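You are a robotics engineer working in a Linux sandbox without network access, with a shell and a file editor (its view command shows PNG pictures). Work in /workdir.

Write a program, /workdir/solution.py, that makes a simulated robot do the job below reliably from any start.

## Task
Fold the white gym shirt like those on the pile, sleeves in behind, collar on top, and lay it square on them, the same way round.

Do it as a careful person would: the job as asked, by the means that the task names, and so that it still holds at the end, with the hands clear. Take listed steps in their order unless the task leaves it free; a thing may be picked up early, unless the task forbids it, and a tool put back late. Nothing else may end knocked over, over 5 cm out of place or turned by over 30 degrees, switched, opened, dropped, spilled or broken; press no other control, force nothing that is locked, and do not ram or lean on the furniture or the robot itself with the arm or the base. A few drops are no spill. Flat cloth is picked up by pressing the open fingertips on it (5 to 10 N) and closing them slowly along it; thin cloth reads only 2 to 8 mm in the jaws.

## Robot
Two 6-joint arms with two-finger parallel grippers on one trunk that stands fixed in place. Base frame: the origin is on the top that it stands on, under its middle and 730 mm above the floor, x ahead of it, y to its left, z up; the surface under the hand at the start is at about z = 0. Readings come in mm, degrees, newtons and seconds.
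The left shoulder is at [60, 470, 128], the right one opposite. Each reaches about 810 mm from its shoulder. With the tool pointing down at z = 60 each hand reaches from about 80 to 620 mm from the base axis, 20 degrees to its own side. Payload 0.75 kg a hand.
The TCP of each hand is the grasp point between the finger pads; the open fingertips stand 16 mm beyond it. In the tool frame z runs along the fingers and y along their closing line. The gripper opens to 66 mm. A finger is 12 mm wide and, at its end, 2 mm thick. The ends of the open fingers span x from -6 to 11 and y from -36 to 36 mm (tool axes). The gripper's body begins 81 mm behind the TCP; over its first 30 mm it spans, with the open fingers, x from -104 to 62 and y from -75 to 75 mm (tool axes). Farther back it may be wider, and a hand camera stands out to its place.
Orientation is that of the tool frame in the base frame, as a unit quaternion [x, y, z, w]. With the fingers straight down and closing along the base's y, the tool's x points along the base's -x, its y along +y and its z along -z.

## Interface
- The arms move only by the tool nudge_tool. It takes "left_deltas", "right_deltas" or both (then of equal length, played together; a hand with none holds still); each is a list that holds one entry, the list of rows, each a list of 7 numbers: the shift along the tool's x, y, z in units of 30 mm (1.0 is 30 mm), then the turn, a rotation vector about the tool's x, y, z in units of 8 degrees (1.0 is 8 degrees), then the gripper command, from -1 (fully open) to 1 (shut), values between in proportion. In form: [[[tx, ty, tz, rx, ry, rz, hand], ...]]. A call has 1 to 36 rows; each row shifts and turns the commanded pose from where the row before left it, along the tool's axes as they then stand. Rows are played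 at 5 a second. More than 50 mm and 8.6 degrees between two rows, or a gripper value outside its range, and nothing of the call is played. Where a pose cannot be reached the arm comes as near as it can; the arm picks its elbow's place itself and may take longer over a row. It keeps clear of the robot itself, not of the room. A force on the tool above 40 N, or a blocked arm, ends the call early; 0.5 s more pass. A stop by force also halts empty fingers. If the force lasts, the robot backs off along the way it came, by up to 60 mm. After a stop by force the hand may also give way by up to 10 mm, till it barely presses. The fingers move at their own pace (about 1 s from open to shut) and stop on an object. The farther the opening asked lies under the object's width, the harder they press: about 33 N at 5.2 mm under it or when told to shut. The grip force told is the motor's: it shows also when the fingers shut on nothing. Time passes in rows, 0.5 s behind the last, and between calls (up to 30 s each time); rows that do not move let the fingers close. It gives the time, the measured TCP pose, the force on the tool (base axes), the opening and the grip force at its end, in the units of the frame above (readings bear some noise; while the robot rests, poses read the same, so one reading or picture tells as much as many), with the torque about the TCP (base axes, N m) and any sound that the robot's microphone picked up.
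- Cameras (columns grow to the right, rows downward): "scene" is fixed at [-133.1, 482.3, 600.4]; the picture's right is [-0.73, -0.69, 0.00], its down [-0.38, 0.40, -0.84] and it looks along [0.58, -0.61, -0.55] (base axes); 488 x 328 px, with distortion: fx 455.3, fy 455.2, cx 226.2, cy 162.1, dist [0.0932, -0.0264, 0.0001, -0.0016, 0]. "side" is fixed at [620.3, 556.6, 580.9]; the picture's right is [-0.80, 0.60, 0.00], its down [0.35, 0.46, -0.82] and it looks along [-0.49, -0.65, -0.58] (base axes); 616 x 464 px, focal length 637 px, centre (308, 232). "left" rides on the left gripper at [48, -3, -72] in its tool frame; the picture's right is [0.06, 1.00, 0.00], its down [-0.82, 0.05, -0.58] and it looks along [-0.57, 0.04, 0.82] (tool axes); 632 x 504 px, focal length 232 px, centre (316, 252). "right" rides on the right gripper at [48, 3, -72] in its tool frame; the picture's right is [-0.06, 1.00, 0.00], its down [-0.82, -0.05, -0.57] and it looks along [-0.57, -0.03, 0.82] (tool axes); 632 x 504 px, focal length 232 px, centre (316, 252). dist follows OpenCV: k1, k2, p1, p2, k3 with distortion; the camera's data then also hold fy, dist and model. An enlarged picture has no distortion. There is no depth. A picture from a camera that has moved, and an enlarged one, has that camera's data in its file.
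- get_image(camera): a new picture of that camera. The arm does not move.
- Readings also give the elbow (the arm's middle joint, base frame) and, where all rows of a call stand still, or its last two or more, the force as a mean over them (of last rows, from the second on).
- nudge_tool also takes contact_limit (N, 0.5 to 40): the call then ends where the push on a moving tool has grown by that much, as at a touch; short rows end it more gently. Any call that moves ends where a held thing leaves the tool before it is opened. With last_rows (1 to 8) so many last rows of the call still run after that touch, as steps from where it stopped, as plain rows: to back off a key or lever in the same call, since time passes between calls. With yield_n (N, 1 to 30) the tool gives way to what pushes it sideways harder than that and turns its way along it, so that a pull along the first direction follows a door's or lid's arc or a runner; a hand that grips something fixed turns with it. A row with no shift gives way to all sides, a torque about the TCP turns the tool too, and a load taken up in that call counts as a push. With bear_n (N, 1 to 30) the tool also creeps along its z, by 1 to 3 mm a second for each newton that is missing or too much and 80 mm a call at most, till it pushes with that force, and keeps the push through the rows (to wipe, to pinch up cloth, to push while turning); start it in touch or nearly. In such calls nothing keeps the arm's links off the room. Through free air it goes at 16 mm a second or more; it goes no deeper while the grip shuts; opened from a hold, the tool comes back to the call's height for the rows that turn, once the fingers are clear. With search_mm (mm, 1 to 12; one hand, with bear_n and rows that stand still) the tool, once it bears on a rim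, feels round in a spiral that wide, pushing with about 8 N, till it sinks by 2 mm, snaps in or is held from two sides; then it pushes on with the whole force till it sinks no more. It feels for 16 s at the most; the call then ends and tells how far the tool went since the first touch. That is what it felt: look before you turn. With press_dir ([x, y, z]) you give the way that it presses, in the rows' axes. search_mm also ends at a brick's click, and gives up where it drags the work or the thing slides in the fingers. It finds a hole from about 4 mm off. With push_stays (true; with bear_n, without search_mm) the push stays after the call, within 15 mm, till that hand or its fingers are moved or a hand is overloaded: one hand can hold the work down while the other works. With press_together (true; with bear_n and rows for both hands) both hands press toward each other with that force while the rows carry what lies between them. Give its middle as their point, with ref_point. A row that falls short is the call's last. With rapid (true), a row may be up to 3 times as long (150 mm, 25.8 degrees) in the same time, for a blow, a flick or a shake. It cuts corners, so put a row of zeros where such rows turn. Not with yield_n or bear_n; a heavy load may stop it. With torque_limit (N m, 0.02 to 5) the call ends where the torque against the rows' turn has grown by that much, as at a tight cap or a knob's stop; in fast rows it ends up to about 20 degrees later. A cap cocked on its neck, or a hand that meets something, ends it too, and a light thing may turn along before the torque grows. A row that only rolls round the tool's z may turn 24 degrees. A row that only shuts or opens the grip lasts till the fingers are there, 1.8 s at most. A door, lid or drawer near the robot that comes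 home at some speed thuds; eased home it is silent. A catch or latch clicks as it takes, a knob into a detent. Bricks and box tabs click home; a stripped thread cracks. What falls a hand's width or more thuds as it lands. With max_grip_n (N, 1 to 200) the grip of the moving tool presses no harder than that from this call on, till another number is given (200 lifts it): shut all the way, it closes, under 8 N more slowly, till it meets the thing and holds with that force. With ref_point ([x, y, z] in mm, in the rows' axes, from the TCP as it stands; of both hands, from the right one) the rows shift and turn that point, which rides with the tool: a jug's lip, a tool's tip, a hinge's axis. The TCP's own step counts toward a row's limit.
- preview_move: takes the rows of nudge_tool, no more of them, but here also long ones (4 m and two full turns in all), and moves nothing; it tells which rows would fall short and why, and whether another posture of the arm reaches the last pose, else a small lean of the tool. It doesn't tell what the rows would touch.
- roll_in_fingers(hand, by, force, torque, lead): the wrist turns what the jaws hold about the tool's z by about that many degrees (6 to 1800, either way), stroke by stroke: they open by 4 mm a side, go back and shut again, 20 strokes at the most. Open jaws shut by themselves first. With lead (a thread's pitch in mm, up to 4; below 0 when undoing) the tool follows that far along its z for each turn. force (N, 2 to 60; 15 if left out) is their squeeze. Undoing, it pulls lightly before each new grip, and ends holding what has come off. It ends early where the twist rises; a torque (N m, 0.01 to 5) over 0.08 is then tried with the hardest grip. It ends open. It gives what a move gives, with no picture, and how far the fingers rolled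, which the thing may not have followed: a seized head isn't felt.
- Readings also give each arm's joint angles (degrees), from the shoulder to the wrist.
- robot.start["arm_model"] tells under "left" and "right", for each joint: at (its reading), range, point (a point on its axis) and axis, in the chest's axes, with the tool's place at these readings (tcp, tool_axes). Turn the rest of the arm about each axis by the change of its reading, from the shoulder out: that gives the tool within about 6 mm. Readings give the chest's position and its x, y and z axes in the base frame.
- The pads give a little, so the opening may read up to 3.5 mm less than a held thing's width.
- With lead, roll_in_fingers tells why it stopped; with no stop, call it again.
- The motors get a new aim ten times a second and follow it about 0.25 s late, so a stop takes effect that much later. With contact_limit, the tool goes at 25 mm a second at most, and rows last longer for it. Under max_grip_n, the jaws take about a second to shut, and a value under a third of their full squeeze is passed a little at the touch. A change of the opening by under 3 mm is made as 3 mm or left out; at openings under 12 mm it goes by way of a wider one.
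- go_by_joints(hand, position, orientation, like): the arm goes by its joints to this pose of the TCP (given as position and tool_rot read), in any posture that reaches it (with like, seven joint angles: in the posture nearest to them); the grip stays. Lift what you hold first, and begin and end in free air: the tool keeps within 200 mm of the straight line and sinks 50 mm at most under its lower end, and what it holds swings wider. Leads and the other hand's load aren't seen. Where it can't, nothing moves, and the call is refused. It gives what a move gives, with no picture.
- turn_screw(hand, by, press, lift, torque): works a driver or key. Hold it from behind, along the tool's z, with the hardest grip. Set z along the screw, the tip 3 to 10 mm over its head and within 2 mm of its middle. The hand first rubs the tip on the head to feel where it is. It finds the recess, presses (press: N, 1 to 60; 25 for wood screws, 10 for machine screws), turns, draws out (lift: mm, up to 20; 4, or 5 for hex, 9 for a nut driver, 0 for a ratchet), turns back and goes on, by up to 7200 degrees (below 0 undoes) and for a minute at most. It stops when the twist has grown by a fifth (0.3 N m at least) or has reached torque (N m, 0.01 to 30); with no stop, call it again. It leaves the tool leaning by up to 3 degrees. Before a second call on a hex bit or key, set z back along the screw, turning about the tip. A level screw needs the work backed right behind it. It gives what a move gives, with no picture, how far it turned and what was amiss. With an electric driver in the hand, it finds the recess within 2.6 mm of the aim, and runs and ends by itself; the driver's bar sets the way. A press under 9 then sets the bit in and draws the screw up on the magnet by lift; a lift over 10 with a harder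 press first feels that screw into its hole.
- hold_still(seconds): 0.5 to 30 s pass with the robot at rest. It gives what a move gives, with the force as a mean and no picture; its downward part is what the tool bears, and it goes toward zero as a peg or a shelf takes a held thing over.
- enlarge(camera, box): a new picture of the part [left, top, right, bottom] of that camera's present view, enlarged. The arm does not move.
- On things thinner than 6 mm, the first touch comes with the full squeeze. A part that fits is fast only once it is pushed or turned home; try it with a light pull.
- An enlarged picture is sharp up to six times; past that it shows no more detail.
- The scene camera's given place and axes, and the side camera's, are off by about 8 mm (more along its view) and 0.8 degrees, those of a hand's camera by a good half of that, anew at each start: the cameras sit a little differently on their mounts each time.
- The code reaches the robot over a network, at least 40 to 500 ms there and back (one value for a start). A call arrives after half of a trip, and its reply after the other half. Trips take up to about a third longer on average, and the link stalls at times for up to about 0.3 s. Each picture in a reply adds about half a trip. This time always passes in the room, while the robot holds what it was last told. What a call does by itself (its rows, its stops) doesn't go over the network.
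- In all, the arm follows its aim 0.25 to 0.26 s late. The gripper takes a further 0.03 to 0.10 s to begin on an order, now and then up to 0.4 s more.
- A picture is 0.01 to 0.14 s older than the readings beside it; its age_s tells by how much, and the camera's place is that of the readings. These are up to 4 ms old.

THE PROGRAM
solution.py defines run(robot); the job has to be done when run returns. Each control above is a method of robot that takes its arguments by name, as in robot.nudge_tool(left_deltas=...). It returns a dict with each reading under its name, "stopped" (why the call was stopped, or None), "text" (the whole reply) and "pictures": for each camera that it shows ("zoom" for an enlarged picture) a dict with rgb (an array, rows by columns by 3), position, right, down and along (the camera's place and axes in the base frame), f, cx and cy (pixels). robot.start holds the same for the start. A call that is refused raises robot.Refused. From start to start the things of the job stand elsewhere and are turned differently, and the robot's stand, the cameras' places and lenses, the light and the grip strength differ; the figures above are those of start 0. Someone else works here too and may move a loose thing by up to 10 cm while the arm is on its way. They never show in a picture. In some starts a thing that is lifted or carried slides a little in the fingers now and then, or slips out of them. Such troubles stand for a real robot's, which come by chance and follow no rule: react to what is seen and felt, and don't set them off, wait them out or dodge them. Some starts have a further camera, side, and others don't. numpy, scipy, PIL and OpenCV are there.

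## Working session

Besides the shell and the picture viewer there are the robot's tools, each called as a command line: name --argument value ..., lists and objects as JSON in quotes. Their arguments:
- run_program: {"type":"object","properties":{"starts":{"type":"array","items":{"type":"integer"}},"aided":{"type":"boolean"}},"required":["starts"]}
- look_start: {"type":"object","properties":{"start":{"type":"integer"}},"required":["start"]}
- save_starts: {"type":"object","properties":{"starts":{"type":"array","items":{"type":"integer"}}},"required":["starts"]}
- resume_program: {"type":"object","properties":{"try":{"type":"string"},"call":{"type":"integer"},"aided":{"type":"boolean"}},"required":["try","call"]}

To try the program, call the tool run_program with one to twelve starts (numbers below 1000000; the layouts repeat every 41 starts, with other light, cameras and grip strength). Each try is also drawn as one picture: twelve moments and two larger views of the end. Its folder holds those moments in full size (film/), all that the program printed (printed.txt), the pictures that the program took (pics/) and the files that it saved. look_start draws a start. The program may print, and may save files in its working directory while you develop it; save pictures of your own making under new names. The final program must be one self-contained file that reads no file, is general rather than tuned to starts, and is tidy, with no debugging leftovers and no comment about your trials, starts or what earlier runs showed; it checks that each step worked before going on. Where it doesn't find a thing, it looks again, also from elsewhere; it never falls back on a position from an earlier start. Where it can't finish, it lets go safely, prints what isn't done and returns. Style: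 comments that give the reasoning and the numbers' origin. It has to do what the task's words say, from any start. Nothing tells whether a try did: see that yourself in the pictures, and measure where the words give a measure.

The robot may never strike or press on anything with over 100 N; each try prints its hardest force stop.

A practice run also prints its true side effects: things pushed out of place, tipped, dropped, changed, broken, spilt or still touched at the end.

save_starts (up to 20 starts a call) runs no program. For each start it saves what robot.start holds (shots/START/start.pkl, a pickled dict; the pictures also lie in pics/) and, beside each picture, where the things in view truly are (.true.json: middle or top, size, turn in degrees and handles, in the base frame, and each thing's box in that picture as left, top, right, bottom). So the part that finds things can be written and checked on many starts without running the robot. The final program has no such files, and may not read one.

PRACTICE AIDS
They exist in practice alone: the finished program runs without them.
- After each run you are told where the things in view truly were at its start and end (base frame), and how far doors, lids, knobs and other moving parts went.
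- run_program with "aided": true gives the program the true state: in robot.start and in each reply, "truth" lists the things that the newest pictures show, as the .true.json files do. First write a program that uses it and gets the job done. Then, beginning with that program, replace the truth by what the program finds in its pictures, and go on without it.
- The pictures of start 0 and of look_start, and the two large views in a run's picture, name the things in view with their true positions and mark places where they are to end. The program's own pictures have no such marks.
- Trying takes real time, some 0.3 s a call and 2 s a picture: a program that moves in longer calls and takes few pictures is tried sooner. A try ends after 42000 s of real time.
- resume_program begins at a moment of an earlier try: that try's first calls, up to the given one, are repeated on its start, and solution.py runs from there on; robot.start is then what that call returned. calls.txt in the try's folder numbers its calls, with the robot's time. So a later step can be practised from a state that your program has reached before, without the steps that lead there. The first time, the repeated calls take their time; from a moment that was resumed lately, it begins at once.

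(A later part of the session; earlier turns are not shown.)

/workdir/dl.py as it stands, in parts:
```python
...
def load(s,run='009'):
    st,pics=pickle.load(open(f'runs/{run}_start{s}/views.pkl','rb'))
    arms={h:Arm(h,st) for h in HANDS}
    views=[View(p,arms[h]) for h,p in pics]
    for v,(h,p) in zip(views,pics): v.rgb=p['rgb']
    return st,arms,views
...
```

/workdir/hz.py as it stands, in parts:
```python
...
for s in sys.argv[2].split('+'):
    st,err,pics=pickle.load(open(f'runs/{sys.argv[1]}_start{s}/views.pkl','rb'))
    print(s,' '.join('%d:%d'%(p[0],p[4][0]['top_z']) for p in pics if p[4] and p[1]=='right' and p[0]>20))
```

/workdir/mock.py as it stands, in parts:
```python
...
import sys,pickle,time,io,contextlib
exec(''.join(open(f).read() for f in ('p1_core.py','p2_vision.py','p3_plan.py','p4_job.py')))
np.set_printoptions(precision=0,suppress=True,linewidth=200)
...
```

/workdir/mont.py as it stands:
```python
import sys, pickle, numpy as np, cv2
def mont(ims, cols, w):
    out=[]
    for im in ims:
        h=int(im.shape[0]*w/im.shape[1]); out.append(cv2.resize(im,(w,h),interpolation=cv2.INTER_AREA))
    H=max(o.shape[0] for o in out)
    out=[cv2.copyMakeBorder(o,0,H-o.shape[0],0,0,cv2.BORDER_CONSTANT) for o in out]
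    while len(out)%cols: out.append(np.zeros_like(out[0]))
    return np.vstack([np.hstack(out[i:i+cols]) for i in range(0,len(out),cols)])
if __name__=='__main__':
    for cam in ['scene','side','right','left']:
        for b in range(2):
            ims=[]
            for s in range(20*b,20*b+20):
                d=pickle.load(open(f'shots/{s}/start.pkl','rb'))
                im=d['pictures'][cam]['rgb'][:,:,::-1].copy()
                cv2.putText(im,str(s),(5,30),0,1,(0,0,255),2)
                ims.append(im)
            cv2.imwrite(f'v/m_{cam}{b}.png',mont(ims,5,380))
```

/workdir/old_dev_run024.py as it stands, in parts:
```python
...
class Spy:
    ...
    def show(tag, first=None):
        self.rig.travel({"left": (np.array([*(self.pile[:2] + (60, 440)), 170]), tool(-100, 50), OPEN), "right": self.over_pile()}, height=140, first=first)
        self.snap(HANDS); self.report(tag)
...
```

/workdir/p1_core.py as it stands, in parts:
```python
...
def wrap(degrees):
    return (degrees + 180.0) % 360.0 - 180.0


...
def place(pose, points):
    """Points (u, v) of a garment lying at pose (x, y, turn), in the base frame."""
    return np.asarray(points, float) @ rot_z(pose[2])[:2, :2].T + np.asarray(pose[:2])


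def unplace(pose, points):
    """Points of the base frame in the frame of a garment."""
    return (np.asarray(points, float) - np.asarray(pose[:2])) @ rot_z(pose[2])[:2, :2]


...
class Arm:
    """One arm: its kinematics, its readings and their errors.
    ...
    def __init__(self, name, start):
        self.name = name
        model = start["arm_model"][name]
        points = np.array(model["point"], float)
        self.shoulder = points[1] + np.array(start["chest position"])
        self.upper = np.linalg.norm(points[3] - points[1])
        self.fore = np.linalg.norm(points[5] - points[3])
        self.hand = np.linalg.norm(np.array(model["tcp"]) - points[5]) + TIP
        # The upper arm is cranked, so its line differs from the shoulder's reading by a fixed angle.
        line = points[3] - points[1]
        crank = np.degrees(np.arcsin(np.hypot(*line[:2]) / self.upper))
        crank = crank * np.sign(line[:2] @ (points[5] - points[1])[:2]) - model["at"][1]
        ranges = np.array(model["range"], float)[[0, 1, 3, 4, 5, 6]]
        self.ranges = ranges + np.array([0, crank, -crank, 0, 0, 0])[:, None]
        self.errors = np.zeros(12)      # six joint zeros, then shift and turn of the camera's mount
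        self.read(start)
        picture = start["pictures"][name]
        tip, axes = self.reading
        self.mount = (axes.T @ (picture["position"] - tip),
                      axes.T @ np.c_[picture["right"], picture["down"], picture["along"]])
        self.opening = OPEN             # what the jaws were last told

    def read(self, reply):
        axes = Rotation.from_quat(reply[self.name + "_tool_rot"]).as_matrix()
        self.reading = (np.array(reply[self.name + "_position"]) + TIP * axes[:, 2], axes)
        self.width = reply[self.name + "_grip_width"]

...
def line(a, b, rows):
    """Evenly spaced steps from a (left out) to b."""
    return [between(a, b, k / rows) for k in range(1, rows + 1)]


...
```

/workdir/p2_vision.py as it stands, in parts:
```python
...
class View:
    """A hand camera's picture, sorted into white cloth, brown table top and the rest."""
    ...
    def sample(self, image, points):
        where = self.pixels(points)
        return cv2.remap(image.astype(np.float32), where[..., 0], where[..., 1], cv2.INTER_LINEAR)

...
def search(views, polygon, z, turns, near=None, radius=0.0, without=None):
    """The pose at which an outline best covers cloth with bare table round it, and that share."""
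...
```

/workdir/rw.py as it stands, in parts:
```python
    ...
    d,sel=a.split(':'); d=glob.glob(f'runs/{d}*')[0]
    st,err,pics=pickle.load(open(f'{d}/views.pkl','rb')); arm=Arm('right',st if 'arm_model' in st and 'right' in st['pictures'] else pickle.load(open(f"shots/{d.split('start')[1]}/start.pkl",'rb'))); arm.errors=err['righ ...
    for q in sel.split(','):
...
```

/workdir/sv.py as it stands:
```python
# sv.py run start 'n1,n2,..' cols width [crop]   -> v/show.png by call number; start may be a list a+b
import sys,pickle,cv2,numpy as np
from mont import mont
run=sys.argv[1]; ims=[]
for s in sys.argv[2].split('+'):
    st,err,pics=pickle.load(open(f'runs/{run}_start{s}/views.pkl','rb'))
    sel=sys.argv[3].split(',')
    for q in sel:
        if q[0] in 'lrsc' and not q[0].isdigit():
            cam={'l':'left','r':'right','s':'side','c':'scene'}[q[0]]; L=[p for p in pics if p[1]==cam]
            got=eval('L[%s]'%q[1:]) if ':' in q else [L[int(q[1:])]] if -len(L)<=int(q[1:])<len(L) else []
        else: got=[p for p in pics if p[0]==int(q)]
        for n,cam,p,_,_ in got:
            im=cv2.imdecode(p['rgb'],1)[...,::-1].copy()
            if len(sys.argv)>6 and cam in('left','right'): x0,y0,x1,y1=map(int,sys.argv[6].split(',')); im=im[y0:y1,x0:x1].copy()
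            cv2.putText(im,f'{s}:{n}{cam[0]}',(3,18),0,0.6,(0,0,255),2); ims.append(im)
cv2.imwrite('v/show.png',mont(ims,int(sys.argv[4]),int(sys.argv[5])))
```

run_program --starts '[347270,485770,716192,43057,629648,338673,73774,214815,156187,503581,634292,335362]' --aided false

```text
start 347270: the program ran to its end; ended at 153 s after 120 calls; force stops 0; side effects: none; picture: runs/042_start347270/film.png
truly, at the start (base frame, mm): white gym shirt middle [366.0, 122.0, 2.0], its own corners (two of the hem, then the upper outer ends) [[137.0, -47.0, 2.0], [133.0, 286.0, 2.0], [478.0, 376.0, 3.0], [484.0, -129.0, 3.0]], the middle of its top edge [569.0, 125.0, 2.0], 100% lying open; folded gym shirt middle [324.0, -340.0, 31.0], turned -93.0 degrees; folded gym shirt middle [334.0, -351.0, 10.0], turned -95.0 degrees; peg basket middle [362.0, 520.0, 35.0], turned -90.0 degrees
truly, at the end (base frame, mm): white gym shirt middle [290.0, -332.0, 53.0], its own corners (two of the hem, then the upper outer ends) [[366.0, -289.0, 55.0], [364.0, -376.0, 51.0], [324.0, -286.0, 51.0], [314.0, -363.0, 52.0]], the middle of its top edge [408.0, -323.0, 43.0], 29% lying open; folded gym shirt middle [297.0, -338.0, 31.0], turned -91.0 degrees; folded gym shirt middle [326.0, -350.0, 10.0], turned -94.0 degrees; peg basket middle [362.0, 520.0, 35.0], turned -90.0 degrees
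pass

start 485770: the program ran to its end; ended at 166 s after 120 calls; force stops 0; side effects: none; picture: runs/042_start485770/film.png
truly, at the start (base frame, mm): white gym shirt middle [376.0, 120.0, 2.0], its own corners (two of the hem, then the upper outer ends) [[152.0, -56.0, 2.0], [138.0, 277.0, 2.0], [480.0, 377.0, 3.0], [501.0, -127.0, 3.0]], the middle of its top edge [579.0, 129.0, 2.0], 100% lying open; folded gym shirt middle [218.0, -269.0, 31.0], turned -92.0 degrees; folded gym shirt middle [228.0, -280.0, 10.0], turned -95.0 degrees; peg basket middle [312.0, 570.0, 35.0], turned -90.0 degrees
truly, at the end (base frame, mm): white gym shirt middle [195.0, -262.0, 53.0], its own corners (two of the hem, then the upper outer ends) [[277.0, -222.0, 51.0], [273.0, -303.0, 50.0], [244.0, -214.0, 51.0], [233.0, -312.0, 56.0]], the middle of its top edge [311.0, -269.0, 43.0], 28% lying open; folded gym shirt middle [198.0, -269.0, 31.0], turned -90.0 degrees; folded gym shirt middle [222.0, -279.0, 10.0], turned -94.0 degrees; peg basket middle [312.0, 570.0, 35.0], turned -90.0 degrees
PULL_MID=20.; PULL_Z=(70.,80.,108.)

start 716192: the program ran to its end; ended at 185 s after 120 calls; force stops 0; side effects: none; picture: runs/042_start716192/film.png
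truly, at the start (base frame, mm): white gym shirt middle [424.0, 106.0, 2.0], its own corners (two of the hem, then the upper outer ends) [[171.0, -25.0, 2.0], [219.0, 304.0, 2.0], [574.0, 339.0, 3.0], [501.0, -160.0, 3.0]], the middle of its top edge [625.0, 77.0, 2.0], 100% lying open; peg basket middle [362.0, 520.0, 35.0], turned -90.0 degrees; folded gym shirt middle [276.0, -285.0, 31.0], turned -98.0 degrees; folded gym shirt middle [284.0, -300.0, 10.0], turned -101.0 degrees
truly, at the end (base frame, mm): white gym shirt middle [269.0, -284.0, 53.0], its own corners (two of the hem, then the upper outer ends) [[365.0, -257.0, 51.0], [349.0, -332.0, 50.0], [299.0, -249.0, 54.0], [300.0, -339.0, 57.0]], the middle of its top edge [382.0, -295.0, 43.0], 27% lying open; folded gym shirt middle [275.0, -285.0, 31.0], turned -98.0 degrees; folded gym shirt middle [284.0, -300.0, 10.0], turned -101.0 degrees; peg basket middle [362.0, 520.0, 35.0], turned -90.0 degrees
pass; BACK=9.

start 43057: the program ran to its end; ended at 198 s after 121 calls; force stops 0; side effects: none; picture: runs/042_start43057/film.png
truly, at the start (base frame, mm): white gym shirt middle [379.0, 98.0, 2.0], its own corners (two of the hem, then the upper outer ends) [[151.0, -72.0, 2.0], [145.0, 260.0, 2.0], [490.0, 352.0, 3.0], [498.0, -152.0, 3.0]], the middle of its top edge [582.0, 102.0, 2.0], 100% lying open; folded gym shirt middle [291.0, -322.0, 31.0], turned -115.0 degrees; folded gym shirt middle [295.0, -328.0, 10.0], turned -118.0 degrees; peg basket middle [362.0, 520.0, 35.0], turned -90.0 degrees
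truly, at the end (base frame, mm): white gym shirt middle [277.0, -326.0, 53.0], its own corners (two of the hem, then the upper outer ends) [[378.0, -336.0, 51.0], [325.0, -400.0, 50.0], [334.0, -301.0, 51.0], [287.0, -386.0, 56.0]], the middle of its top edge [369.0, -393.0, 43.0], 28% lying open; folded gym shirt middle [291.0, -322.0, 31.0], turned -115.0 degrees; folded gym shirt middle [295.0, -328.0, 10.0], turned -118.0 degrees; peg basket middle [362.0, 520.0, 35.0], turned -90.0 degrees
PULL_MID=20.; PULL_Z=(70.,80.,108.); BACK=9.

start 629648: the program ran to its end; ended at 164 s after 119 calls; force stops 0; side effects: none; picture: runs/042_start629648/film.png
truly, at the start (base frame, mm): white gym shirt middle [416.0, 111.0, 2.0], its own corners (two of the hem, then the upper outer ends) [[136.0, 55.0, 2.0], [273.0, 359.0, 2.0], [624.0, 294.0, 3.0], [416.0, -166.0, 3.0]], the middle of its top edge [600.0, 28.0, 2.0], 100% lying open; folded gym shirt middle [178.0, -245.0, 31.0], turned -94.0 degrees; folded gym shirt middle [188.0, -257.0, 10.0], turned -97.0 degrees; peg basket middle [362.0, 520.0, 35.0], turned -90.0 degrees
truly, at the end (base frame, mm): white gym shirt middle [177.0, -232.0, 43.0], its own corners (two of the hem, then the upper outer ends) [[258.0, -194.0, 4.0], [254.0, -273.0, 16.0], [197.0, -191.0, 40.0], [212.0, -283.0, 46.0]], the middle of its top edge [278.0, -230.0, 2.0], 26% lying open; peg basket middle [362.0, 520.0, 35.0], turned -90.0 degrees; folded gym shirt middle [80.0, -246.0, 31.0], turned -81.0 degrees; folded gym shirt middle [111.0, -246.0, 10.0], turned -84.0 degrees
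pass

start 338673: the program ran to its end; ended at 158 s after 120 calls; force stops 0; side effects: none; picture: runs/042_start338673/film.png
truly, at the start (base frame, mm): white gym shirt middle [373.0, 74.0, 2.0], its own corners (two of the hem, then the upper outer ends) [[159.0, -115.0, 2.0], [126.0, 216.0, 2.0], [462.0, 336.0, 3.0], [512.0, -166.0, 3.0]], the middle of its top edge [575.0, 94.0, 2.0], 100% lying open; folded gym shirt middle [295.0, -388.0, 31.0], turned -98.0 degrees; folded gym shirt middle [304.0, -403.0, 10.0], turned -101.0 degrees; peg basket middle [362.0, 520.0, 35.0], turned -90.0 degrees
truly, at the end (base frame, mm): white gym shirt middle [282.0, -381.0, 53.0], its own corners (two of the hem, then the upper outer ends) [[364.0, -359.0, 52.0], [349.0, -431.0, 51.0], [327.0, -336.0, 51.0], [310.0, -405.0, 51.0]], the middle of its top edge [402.0, -397.0, 41.0], 29% lying open; folded gym shirt middle [285.0, -386.0, 31.0], turned -97.0 degrees; folded gym shirt middle [303.0, -403.0, 10.0], turned -100.0 degrees
PULL_MID=20.; PULL_Z=(70.,80.,108.)

start 73774: the program ran to its end; ended at 219 s after 125 calls; force stops 0; side effects: none; picture: runs/042_start73774/film.png
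truly, at the start (base frame, mm): white gym shirt middle [319.0, 147.0, 2.0], its own corners (two of the hem, then the upper outer ends) [[70.0, 9.0, 2.0], [108.0, 339.0, 2.0], [462.0, 385.0, 3.0], [404.0, -117.0, 3.0]], the middle of its top edge [521.0, 124.0, 2.0], 100% lying open; folded gym shirt middle [331.0, -289.0, 31.0], turned -74.0 degrees; folded gym shirt middle [345.0, -288.0, 10.0], turned -77.0 degrees; peg basket middle [312.0, 520.0, 35.0], turned -90.0 degrees
truly, at the end (base frame, mm): white gym shirt middle [324.0, -295.0, 54.0], its own corners (two of the hem, then the upper outer ends) [[405.0, -240.0, 55.0], [414.0, -326.0, 56.0], [349.0, -265.0, 46.0], [355.0, -312.0, 51.0]], the middle of its top edge [420.0, -251.0, 43.0], 26% lying open; folded gym shirt middle [331.0, -289.0, 31.0], turned -74.0 degrees; folded gym shirt middle [345.0, -288.0, 10.0], turned -77.0 degrees; peg basket middle [312.0, 520.0, 35.0], turned -90.0 degrees
pass; BACK=9.

start 214815: the program ran to its end; ended at 224 s after 118 calls; force stops 0; side effects: none; picture: runs/042_start214815/film.png
truly, at the start (base frame, mm): white gym shirt middle [355.0, 66.0, 2.0], its own corners (two of the hem, then the upper outer ends) [[126.0, -103.0, 2.0], [122.0, 230.0, 2.0], [467.0, 320.0, 3.0], [473.0, -185.0, 3.0]], the middle of its top edge [558.0, 69.0, 2.0], 100% lying open; folded gym shirt middle [279.0, -260.0, 31.0], turned -77.0 degrees; peg basket middle [362.0, 520.0, 35.0], turned -90.0 degrees; folded gym shirt middle [292.0, -259.0, 10.0], turned -80.0 degrees
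truly, at the end (base frame, mm): white gym shirt middle [272.0, -257.0, 54.0], its own corners (two of the hem, then the upper outer ends) [[351.0, -195.0, 53.0], [365.0, -279.0, 50.0], [288.0, -259.0, 51.0], [318.0, -295.0, 57.0]], the middle of its top edge [375.0, -225.0, 43.0], 28% lying open; folded gym shirt middle [271.0, -262.0, 31.0], turned -77.0 degrees; folded gym shirt middle [292.0, -259.0, 10.0], turned -80.0 degrees; peg basket middle [362.0, 520.0, 35.0], turned -90.0 degrees
PULL_MID=20.; PULL_Z=(70.,80.,108.); BACK=9.

start 156187: the program ran to its end; ended at 180 s after 120 calls; force stops 0; side effects: none; picture: runs/042_start156187/film.png
truly, at the start (base frame, mm): white gym shirt middle [374.0, 39.0, 2.0], its own corners (two of the hem, then the upper outer ends) [[105.0, -56.0, 2.0], [198.0, 264.0, 2.0], [555.0, 250.0, 3.0], [414.0, -235.0, 3.0]], the middle of its top edge [569.0, -17.0, 2.0], 100% lying open; folded gym shirt middle [363.0, -354.0, 31.0], turned -86.0 degrees; folded gym shirt middle [376.0, -359.0, 10.0], turned -89.0 degrees; peg basket middle [312.0, 470.0, 35.0], turned -90.0 degrees
truly, at the end (base frame, mm): white gym shirt middle [361.0, -351.0, 53.0], its own corners (two of the hem, then the upper outer ends) [[451.0, -298.0, 51.0], [455.0, -387.0, 51.0], [376.0, -310.0, 47.0], [395.0, -396.0, 56.0]], the middle of its top edge [471.0, -350.0, 43.0], 27% lying open; folded gym shirt middle [363.0, -354.0, 31.0], turned -86.0 degrees; folded gym shirt middle [376.0, -359.0, 10.0], turned -89.0 degrees; peg basket middle [312.0, 470.0, 35.0], turned -90.0 degrees
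pass

start 503581: the program ran to its end; ended at 164 s after 119 calls; force stops 0; side effects: none; picture: runs/042_start503581/film.png
truly, at the start (base frame, mm): white gym shirt middle [371.0, 116.0, 2.0], its own corners (two of the hem, then the upper outer ends) [[114.0, -8.0, 2.0], [172.0, 320.0, 2.0], [528.0, 345.0, 3.0], [440.0, -153.0, 3.0]], the middle of its top edge [571.0, 81.0, 2.0], 100% lying open; peg basket middle [362.0, 570.0, 35.0], turned -90.0 degrees; folded gym shirt middle [211.0, -263.0, 31.0], turned -104.0 degrees; folded gym shirt middle [218.0, -275.0, 10.0], turned -106.0 degrees
truly, at the end (base frame, mm): white gym shirt middle [210.0, -253.0, 44.0], its own corners (two of the hem, then the upper outer ends) [[296.0, -239.0, 16.0], [279.0, -314.0, 11.0], [235.0, -262.0, 36.0], [229.0, -303.0, 47.0]], the middle of its top edge [309.0, -260.0, 2.0], 26% lying open; folded gym shirt middle [143.0, -265.0, 10.0], turned -98.0 degrees; folded gym shirt middle [111.0, -246.0, 31.0], turned -96.0 degrees; peg basket middle [362.0, 570.0, 35.0], turned -90.0 degrees
PULL_MID=20.; PULL_Z=(70.,80.,108.)

start 634292: the program ran to its end; ended at 174 s after 120 calls; force stops 0; side effects: none; picture: runs/042_start634292/film.png
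truly, at the start (base frame, mm): white gym shirt middle [429.0, 44.0, 2.0], its own corners (two of the hem, then the upper outer ends) [[175.0, -86.0, 2.0], [225.0, 243.0, 2.0], [580.0, 277.0, 3.0], [505.0, -222.0, 3.0]], the middle of its top edge [630.0, 14.0, 2.0], 100% lying open; peg basket middle [362.0, 470.0, 35.0], turned -90.0 degrees; folded gym shirt middle [310.0, -362.0, 31.0], turned -88.0 degrees; folded gym shirt middle [321.0, -370.0, 10.0], turned -91.0 degrees
truly, at the end (base frame, mm): white gym shirt middle [306.0, -364.0, 54.0], its own corners (two of the hem, then the upper outer ends) [[397.0, -333.0, 52.0], [397.0, -407.0, 50.0], [335.0, -321.0, 52.0], [338.0, -415.0, 56.0]], the middle of its top edge [419.0, -366.0, 43.0], 26% lying open; folded gym shirt middle [310.0, -362.0, 31.0], turned -88.0 degrees; folded gym shirt middle [321.0, -370.0, 10.0], turned -91.0 degrees; peg basket middle [362.0, 470.0, 35.0], turned -90.0 degrees
pass; BACK=9.

start 335362: the program ran to its end; ended at 162 s after 120 calls; force stops 0; side effects: none; picture: runs/042_start335362/film.png
truly, at the start (base frame, mm): white gym shirt middle [342.0, 111.0, 2.0], its own corners (two of the hem, then the upper outer ends) [[170.0, -117.0, 2.0], [71.0, 201.0, 2.0], [375.0, 385.0, 3.0], [527.0, -96.0, 3.0]], the middle of its top edge [535.0, 171.0, 2.0], 100% lying open; folded gym shirt middle [322.0, -308.0, 31.0], turned -118.0 degrees; folded gym shirt middle [326.0, -315.0, 10.0], turned -120.0 degrees; peg basket middle [362.0, 520.0, 35.0], turned -90.0 degrees
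truly, at the end (base frame, mm): white gym shirt middle [314.0, -305.0, 53.0], its own corners (two of the hem, then the upper outer ends) [[420.0, -300.0, 52.0], [365.0, -378.0, 49.0], [368.0, -290.0, 47.0], [328.0, -361.0, 57.0]], the middle of its top edge [406.0, -363.0, 43.0], 29% lying open; folded gym shirt middle [322.0, -308.0, 31.0], turned -118.0 degrees; folded gym shirt middle [326.0, -315.0, 10.0], turned -120.0 degrees; peg basket middle [362.0, 520.0, 35.0], turned -90.0 degrees
PULL_MID=20.; PULL_Z=(70.,80.,108.); BACK=9.
```

```bash
cd /workdir; for d in runs/042_*; do echo "${d#runs/042_start} $(grep -E '^(leg|nearest|short|Not done|AGAIN|beside|no shove|shove)' $d/log.txt | sed -e 's/^leg //' -e 's/ given//' -e 's/\(\.[0-9]\)[0-9]*/\1/g' -e 's/  */ /g' | tr '\n' '|')"; done; python3 sv.py 042 629648+503581 'r-9:-1' 4 420
```

```text
156187 beside [-97.5 336.8] -9.0|beside [12.5 -3. ] 4.9|147 z 109 0.0|117 z 108 0.0|87 z 109 0.0|57 z 103 0.0|27 z 93 0.0|-3 z 86 0.0|-33 z 77 2.1|-63 z 73 3.6|nearest -100.2 0 0|short 5.2|
214815 beside [ 7.4 206. ] -20.5|beside [ 3.7 -0.6] 3.7|135 z 110 0.0|105 z 109 0.0|75 z 106 0.0|45 z 94 0.0|15 z 80 0.0|-15 z 76 7.6|-45 z 111 1.7|nearest -98.4 0 0|short 6.5|
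335362 beside [-252.2 352.1] 23.8|beside [10.6 -9.2] -1.3|145 z 109 0.0|115 z 110 0.0|85 z 108 0.0|55 z 97 0.0|25 z 83 0.3|-5 z 77 1.6|-35 z 73 1.6|-65 z 71 1.9|nearest -102.3 0 0|short -1.4|
338673 beside [-113.7 406.2] 6.2|beside [ 4. -5.8] -1.7|138 z 110 0.0|108 z 109 0.0|78 z 108 0.0|48 z 94 0.0|18 z 81 0.0|-12 z 76 0.0|-42 z 73 10.3|-72 z 105 1.7|nearest -102.1 0 0|short 11.1|
347270 beside [-103.7 347.8] 2.5|beside [ 4.1 -6.9] -1.0|141 z 111 0.0|111 z 109 0.0|81 z 107 0.0|51 z 101 0.0|21 z 92 0.0|-9 z 83 0.0|-39 z 78 0.0|-69 z 73 28.5|nearest -106.5 0 0|short 9.9|
43057 beside [-212.1 366.9] 22.2|beside [13.9 -4.3] -1.1|144 z 110 0.0|114 z 110 0.0|84 z 108 0.0|54 z 96 0.0|24 z 82 0.4|-6 z 77 1.1|-36 z 73 1.0|-66 z 71 1.6|nearest -104.5 0 0|short -0.4|Not done: leaving it square on the pile, and what follows it: it reaches 28 mm past an edge of the pile|
485770 beside [ 8.7 272.4] -1.5|beside [ 2.7 -1.4] 2.6|133 z 110 0.0|103 z 109 0.0|73 z 106 0.0|43 z 90 0.0|13 z 81 0.0|-17 z 76 0.0|-47 z 72 18.9|-77 z 106 3.2|nearest -104.6 0 0|short 7.1|
503581 beside [-40.7 324.1] 12.1|beside [ 3.6 -10. ] -2.0|133 z 113 0.0|103 z 109 0.0|73 z 106 0.0|43 z 93 0.0|13 z 78 0.0|-17 z 76 0.0|-47 z 74 0.0|nearest -99.4 0 0|short -17.4|Not done: leaving it square on the pile, and what follows it: it reaches 82 mm past an edge of the pile|
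629648 beside [ 49.4 246.5] -5.3|beside [-0.2 -3.1] 3.1|129 z 111 0.0|99 z 109 0.0|69 z 105 0.0|39 z 97 0.0|9 z 88 0.0|-21 z 80 0.0|-51 z 78 0.0|nearest -102.0 0 0|short -15.7|Not done: leaving it square on the pile, and what follows it: it reaches 85 mm past an edge of the pile|
634292 beside [-70.3 324.1] -12.6|beside [ 5.9 -1.9] 2.7|141 z 110 0.0|111 z 108 0.0|81 z 109 0.0|51 z 100 0.0|21 z 91 0.0|-9 z 84 0.0|-39 z 76 0.1|-69 z 73 1.4|nearest -102.4 0 0|short 1.3|
716192 beside [-86.5 314.4] 4.6|beside [ 8.2 -3.4] -1.2|142 z 111 0.0|112 z 109 0.0|82 z 108 0.0|52 z 101 0.0|22 z 92 0.0|-8 z 84 0.0|-38 z 77 0.8|-68 z 72 3.0|nearest -102.7 0 0|short 1.2|
73774 beside [-17.3 214.3] -28.6|beside [ 2.8 -0.3] 3.4|138 z 110 0.0|108 z 108 0.0|78 z 109 0.0|48 z 98 0.0|18 z 91 0.0|-12 z 83 1.1|-42 z 77 0.3|-72 z 74 1.9|nearest -100.4 0 0|short -2.9|
```

View /workdir/v/show.png

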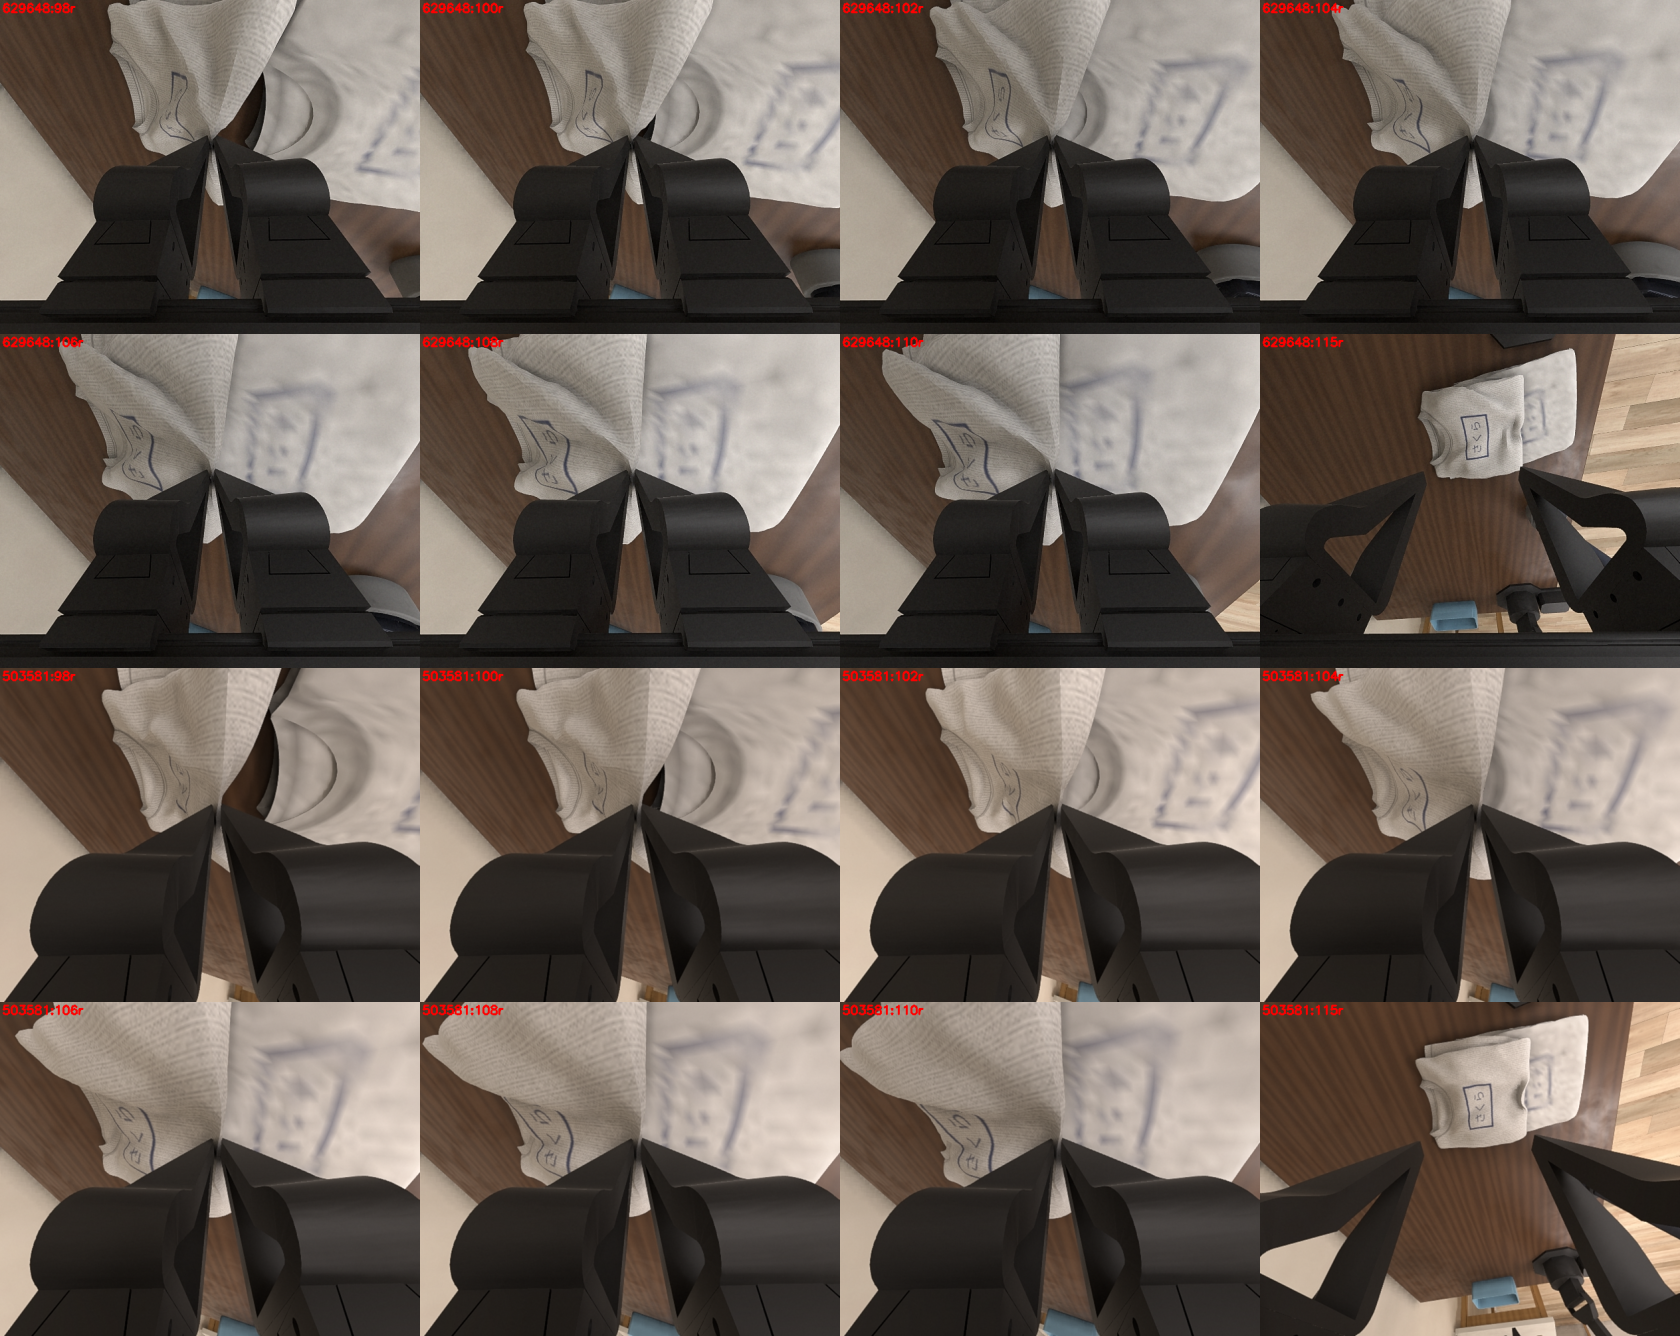

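```bash
cd /workdir && cat > fv.py <<'E'
# fv.py RUN [cols] : final top views (last right picture) of all starts of a run, about the pile as last known
import sys,pickle,glob
exec(''.join(open(f).read() for f in ('p1_core.py','p2_vision.py')))
from mont import mont
ims=[]
for d in sorted(sum((glob.glob(f'runs/{r}*') for r in sys.argv[1].split('+')),[])):
    try: st,err,pics=pickle.load(open(f'{d}/views.pkl','rb'))
    except Exception: continue
    arm=Arm('right',st if 'arm_model' in st and 'right' in st['pictures'] else pickle.load(open(f"shots/{d.split('start')[1]}/start.pkl",'rb'))); arm.errors=err['right']
    n,cam,p,J,T=[p for p in pics if p[1]=='right'][-1]
    rgb=cv2.imdecode(p['rgb'],1); v=View(dict(p,rgb=rgb),arm)
    g=np.stack(np.meshgrid(np.arange(155,-155,-1.),np.arange(135,-135,-1.),indexing='ij'),-1)
    im=v.sample(rgb,np.dstack([place(J['pile'],g),np.full(g.shape[:2],56)]))
    im=np.clip(im*235./np.percentile(im,97),0,255)/255; im=(255*im**1.4).astype(np.uint8)[...,::-1].copy()
    cv2.rectangle(im,(135-94,155-114),(135+94,155+114),(0,200,0),1); cv2.putText(im,d[5:].replace('start',''),(3,14),0,0.5,(0,255,255),1); ims.append(im)
cv2.imwrite('v/show.png',mont(ims,int(sys.argv[2]) if len(sys.argv)>2 else 6,270))
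E
python3 fv.py 042
```

```text
(no output)
```

View /workdir/v/show.png

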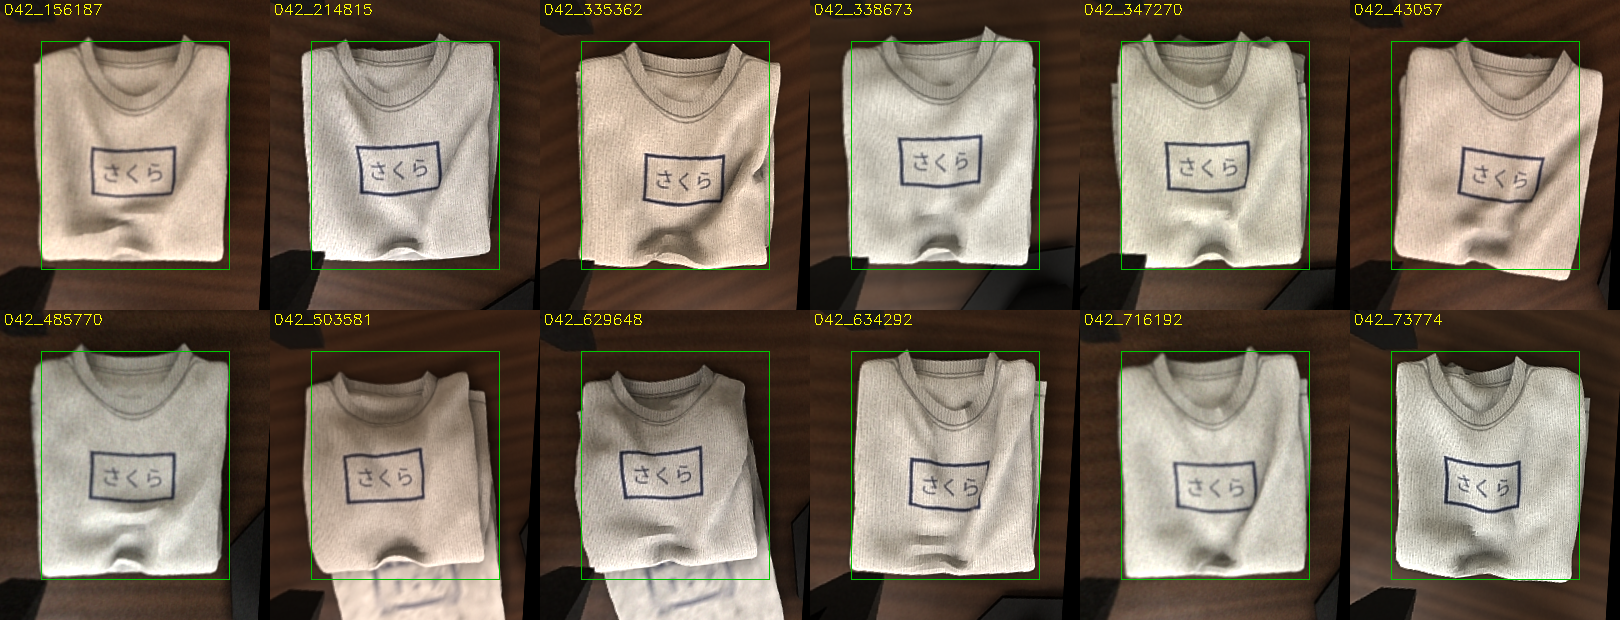

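```bash
cd /workdir && cat > lg.py <<'E'
# lg.py RUN a+b z : the legs of the pull, rectified in the pile's frame
import sys,pickle,glob
exec(''.join(open(f).read() for f in ('p1_core.py','p2_vision.py')))
from mont import mont
ims=[]; sel=eval(sys.argv[4])
for s in sys.argv[2].split('+'):
    st,err,pics=pickle.load(open(f'runs/{sys.argv[1]}_start{s}/views.pkl','rb')); arm=Arm('right',st); arm.errors=err['right']
    R=[p for p in pics if p[1]=='right']
    for i in sel:
        n,cam,p,J,T=R[i]; rgb=cv2.imdecode(p['rgb'],1); v=View(dict(p,rgb=rgb),arm)
        g=np.stack(np.meshgrid(np.arange(380,-160,-1.5),np.arange(160,-160,-1.5),indexing='ij'),-1)
        im=v.sample(rgb,np.dstack([place(R[sel[0]][3]['pile'],g),np.full(g.shape[:2],float(sys.argv[3]))]))
        im=np.clip(im*235./np.percentile(im,97),0,255).astype(np.uint8)[...,::-1].copy()
        for vv in (-94,0,94): cv2.line(im,(int((160-vv)/1.5),0),(int((160-vv)/1.5),400),(0,200,0),1)
        cv2.putText(im,f'{s}:{n}',(3,14),0,0.5,(0,255,255),1); ims.append(im)
cv2.imwrite('v/show.png',mont(ims,len(sel),214))
E
python3 lg.py 042 43057+156187+634292 14 '[-12,-11,-10,-9,-8,-7,-6,-5,-4]'
```

```text
(no output)
```

View /workdir/v/show.png

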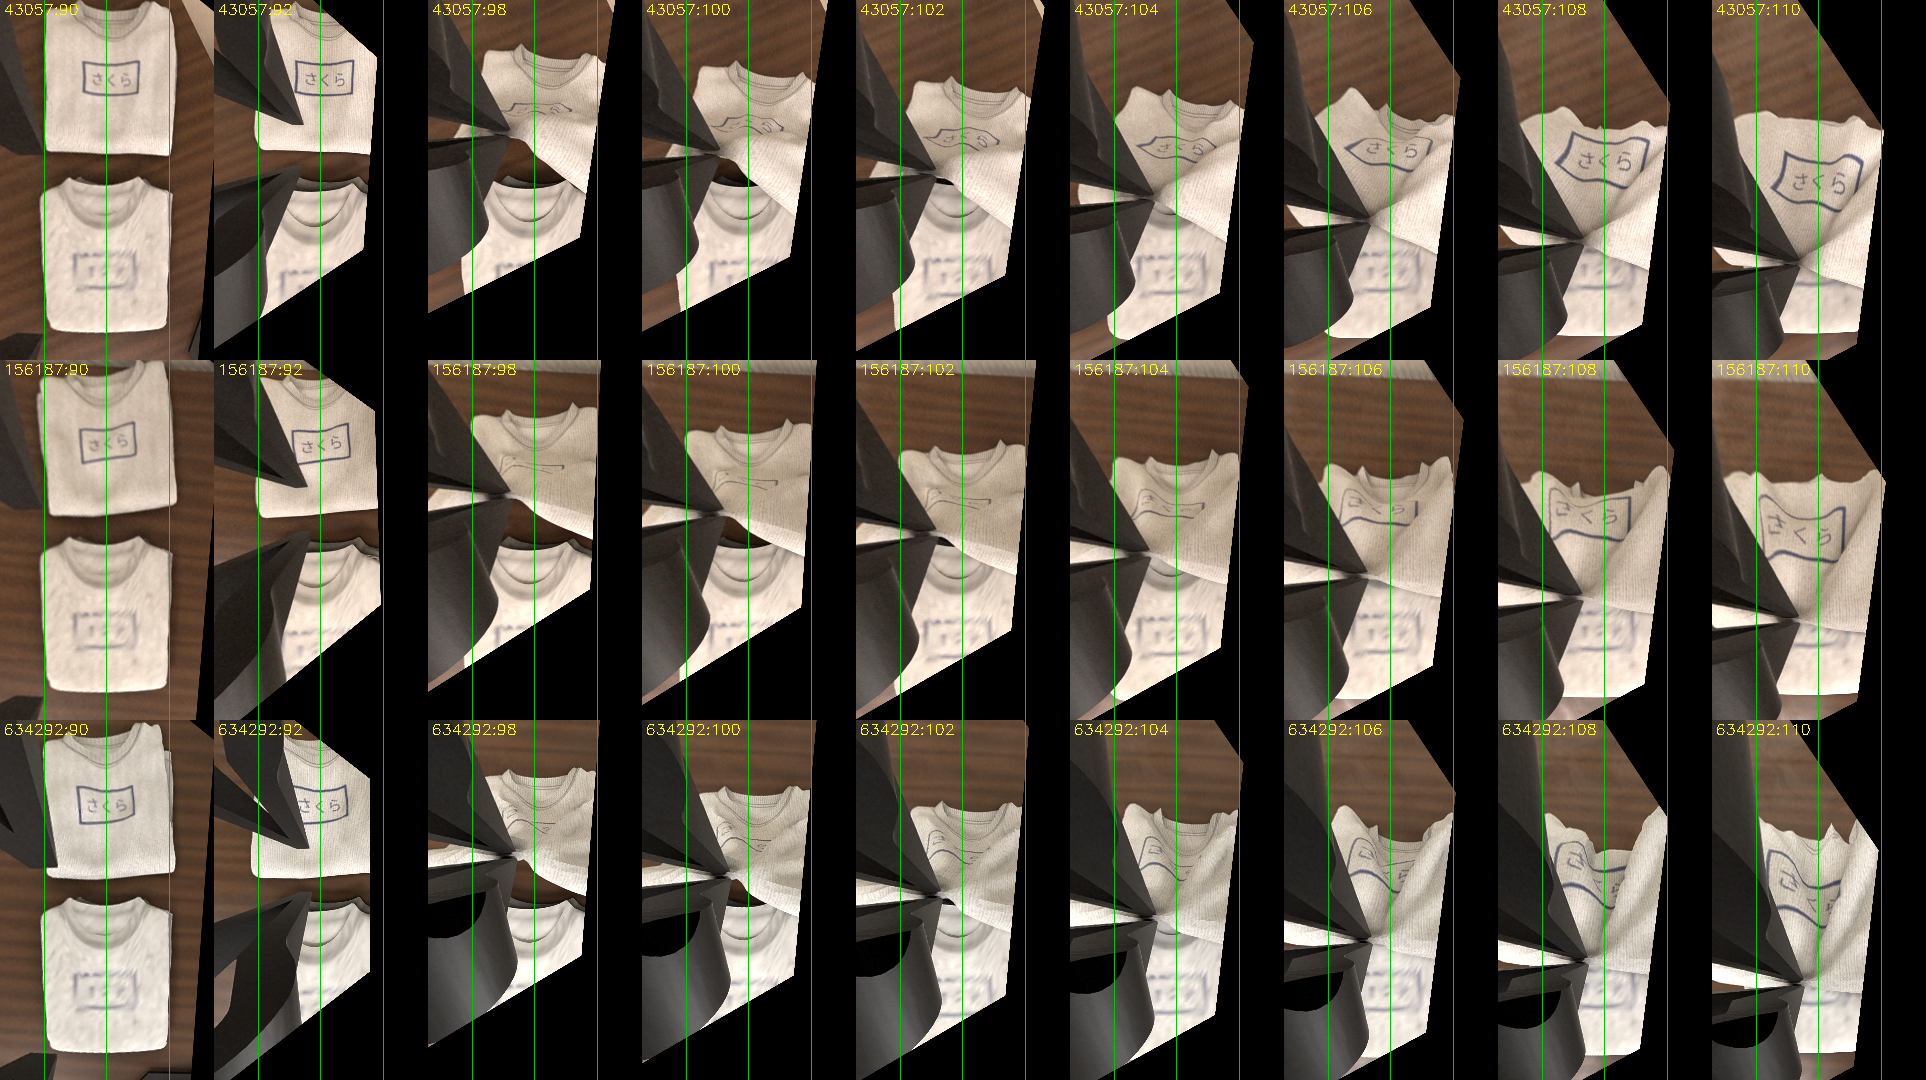

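```bash
cd /workdir && cat > t12.py <<'E'
import sys,pickle,glob,re
exec(''.join(open(f).read() for f in ('p1_core.py','p2_vision.py')))
np.set_printoptions(precision=0,suppress=True,linewidth=200)
for d in sorted(glob.glob(f'runs/{sys.argv[1]}_*')):
    st,err,pics=pickle.load(open(f'{d}/views.pkl','rb'))
    L=open(d+'/log.txt').read().split('\n'); I=[i for i,l in enumerate(L) if l.startswith('beside')]
    if not I: continue
    i=I[-1]; n=int([re.search(r'#(\d+) pic',l).group(1) for l in L[i:] if ' pic ' in l][0]); J=[p for p in pics if p[0]==n][0][3]
    tips=[np.array(re.search(r'tip \[([^\]]*)\]',l).group(1).split(),float) for l in L[i:] if ' r tip' in l][:7]
    hv=[np.array(re.search(r'\[([^\]]*)\]',l).group(1).split(),float) for l in L[i:] if 'hover' in l][0]
    w=[l for l in L[i:] if 'PINCH' in l][0][-5:-1]
    print(d[14:].ljust(7),'pile %.0f'%J['pile'][2],'skew %.0f'%wrap(J['pose'][2]-J['pile'][2]),'pkg',J['package'],'hover',unplace((0,0,J['pose'][2]),hv),w,*[np.r_[unplace(J['pose'],t[:2]),t[2]] for t in tips[1:]], 'err',err['right'][3:6].round(1).tolist())
E
python3 t12.py 042; python3 t12.py 039
```

```text
156187  pile 2 skew 5 pkg [215. 195.] hover [-2. -4.]  2.9 [-101.    4.   24.] [-100.    4.    8.] [-82.   5.   2.] [-93.   4.  60.] [-114.    9.  109.] [-141.   12.  108.] err [0.4, 2.5, 1.5]
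214815  pile 12 skew 4 pkg [211. 193.] hover [-1. -4.]  3.8 [-100.    4.   22.] [-99.   5.   6.] [-84.   6.   2.] [-94.   5.  63.] [-116.    9.  110.] [-142.   11.  109.] err [-3.8, -0.3, 3.8]
335362  pile -29 skew -1 pkg [219. 203.] hover [ 0. -1.]  3.9 [-103.    3.   21.] [-102.    3.    6.] [-85.   4.   2.] [-96.   1.  64.] [-116.    4.  109.] [-144.    7.  110.] err [3.1, 2.4, 3.6]
338673  pile -9 skew -2 pkg [218. 192.] hover [ 1. -3.]  3.9 [-100.    3.   21.] [-101.    4.    5.] [-85.   6.  -0.] [-95.   3.  67.] [-117.    4.  110.] [-145.    4.  109.] err [-3.1, 0.4, -0.9]
347270  pile -3 skew -1 pkg [227. 195.] hover [ 3. -2.]  3.4 [-105.    4.   22.] [-104.    3.    6.] [-88.   4.   2.] [-98.   2.  61.] [-121.    1.  112.] [-148.    3.  109.] err [0.6, -0.9, 2.6]
43057   pile -26 skew -1 pkg [223. 195.] hover [-1. -3.]  3.3 [-107.    4.   22.] [-106.    3.    6.] [-92.   5.   5.] [-101.    3.   67.] [-122.    3.  110.] [-152.    6.  110.] err [-1.8, -2.1, 1.4]
485770  pile -3 skew 3 pkg [223. 195.] hover [-1. -5.]  3.0 [-107.    2.   23.] [-107.    3.    7.] [-92.   4.   2.] [-103.    4.   67.] [-123.    5.  110.] [-150.    8.  109.] err [-2.0, 1.3, -1.4]
503581  pile -14 skew -2 pkg [213. 194.] hover [-2. -3.]  3.4 [-103.    3.   24.] [-102.    3.    9.] [-87.   3.   5.] [-100.   -1.   66.] [-115.    3.  113.] [-146.    4.  109.] err [-1.2, -0.4, 0.9]
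629648  pile -5 skew 3 pkg [218. 188.] hover [-1. -1.]  4.2 [-104.    4.   23.] [-103.    4.    8.] [-90.   4.   5.] [-101.    2.   69.] [-118.    7.  111.] [-148.   11.  109.] err [-2.8, -0.6, -0.8]
634292  pile 2 skew 3 pkg [219. 192.] hover [ 0. -3.]  3.8 [-102.    4.   22.] [-102.    3.    6.] [-85.   3.   3.] [-98.   1.  67.] [-115.    5.  110.] [-144.    8.  108.] err [2.2, -1.4, -2.4]
716192  pile -9 skew -1 pkg [220. 196.] hover [-1. -5.]  3.3 [-104.    3.   21.] [-103.    3.    6.] [-87.   3.   2.] [-97.   1.  66.] [-117.    2.  111.] [-147.    3.  109.] err [0.9, -0.2, 2.7]
73774   pile 15 skew 3 pkg [215. 187.] hover [-1. -0.]  3.6 [-101.    3.   22.] [-100.    3.    6.] [-83.   4.   4.] [-95.   2.  61.] [-114.    4.  110.] [-142.    9.  108.] err [0.7, 0.5, -2.7]
153130  pile 27 skew 1 pkg [224. 198.] hover [-2. -1.]  4.3 [-105.    4.   22.] [-104.    4.    7.] [-89.   5.   5.] [-100.    4.   65.] [-201.    5.  105.] [-233.    7.   93.] err [-0.5, -0.9, -1.0]
211732  pile 17 skew 4 pkg [223. 195.] hover [-2. -4.]  3.2 [-107.    4.   22.] [-107.    3.    6.] [-90.   5.   4.] [-101.    3.   66.] [-314.   31.   76.] [-396.   34.   62.] err [-3.0, 0.6, 2.1]
332269  pile -7 skew -3 pkg [220. 192.] hover [-1. -3.]  4.1 [-105.    6.   23.] [-105.    5.    6.] [-90.   5.  -1.] [-100.    3.   64.] [-317.   -5.   75.] [-381.  -14.   62.] err [-0.6, 0.2, -3.2]
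335595  pile -19 skew -1 pkg [220. 196.] hover [-1.  1.]  4.1 [-102.    4.   22.] [-103.    2.    6.] [-85.   3.   2.] [-96.  -1.  64.] [-308.    6.   77.] [-368.   -2.   62.] err [-0.8, -2.1, -1.8]
344196  pile 16 skew 4 pkg [215. 195.] hover [-0. -5.]  3.5 [-98.   3.  23.] [-97.   2.   7.] [-81.   3.   1.] [-91.   2.  62.] [-307.   33.   77.] [-351.   37.   65.] err [0.3, -1.8, -0.7]
40007   pile -30 skew -2 pkg [220. 200.] hover [-1. -7.]  3.4 [-105.    3.   21.] [-104.    3.    6.] [-89.   2.   3.] [-98.  -3.  69.] [-306.   -4.   80.] [-377.   -8.   57.] err [0.8, -1.0, 2.1]
482713  pile 10 skew 4 pkg [212. 195.] hover [-2. -5.]  6.3 [-98.   3.  23.] [-98.   3.   6.] [-79.   3.   4.] [-90.   3.  68.] [-297.   34.   77.] [-345.   37.   62.] err [-1.4, -0.8, -2.8]
626596  pile 21 skew 2 pkg [211. 216.] hover [-1. -2.]  4.3 [-96.   3.  20.] [-97.   3.   5.] [-78.   6.   2.] [-87.   3.  60.] [-296.    7.   77.] [-343.    8.   66.] err [-2.2, 0.4, 1.6]
631224  pile 26 skew 4 pkg [219. 189.] hover [-1. -4.]  2.5 [-94.   3.  28.] [-94.   2.  12.] [-75.  -1.   1.] [-86.   1.  60.] [-312.   31.   75.] [-381.   35.   63.] err [0.6, 0.5, -1.3]
70708   pile -13 skew 5 pkg [225. 194.] hover [ 2. -3.]  3.4 [-103.    4.   22.] [-102.    3.    5.] [-85.   6.   1.] [-97.   4.  55.] [-315.   35.   74.] [-376.   40.   66.] err [-0.2, 0.7, -0.2]
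713140  pile 8 skew 3 pkg [224. 194.] hover [ 1. -6.]  5.1 [-101.    4.   21.] [-100.    2.    5.] [-80.   2.   1.] [-90.   1.  65.] [-314.   26.   74.] [-365.   27.   61.] err [4.3, 1.0, -0.5]
```

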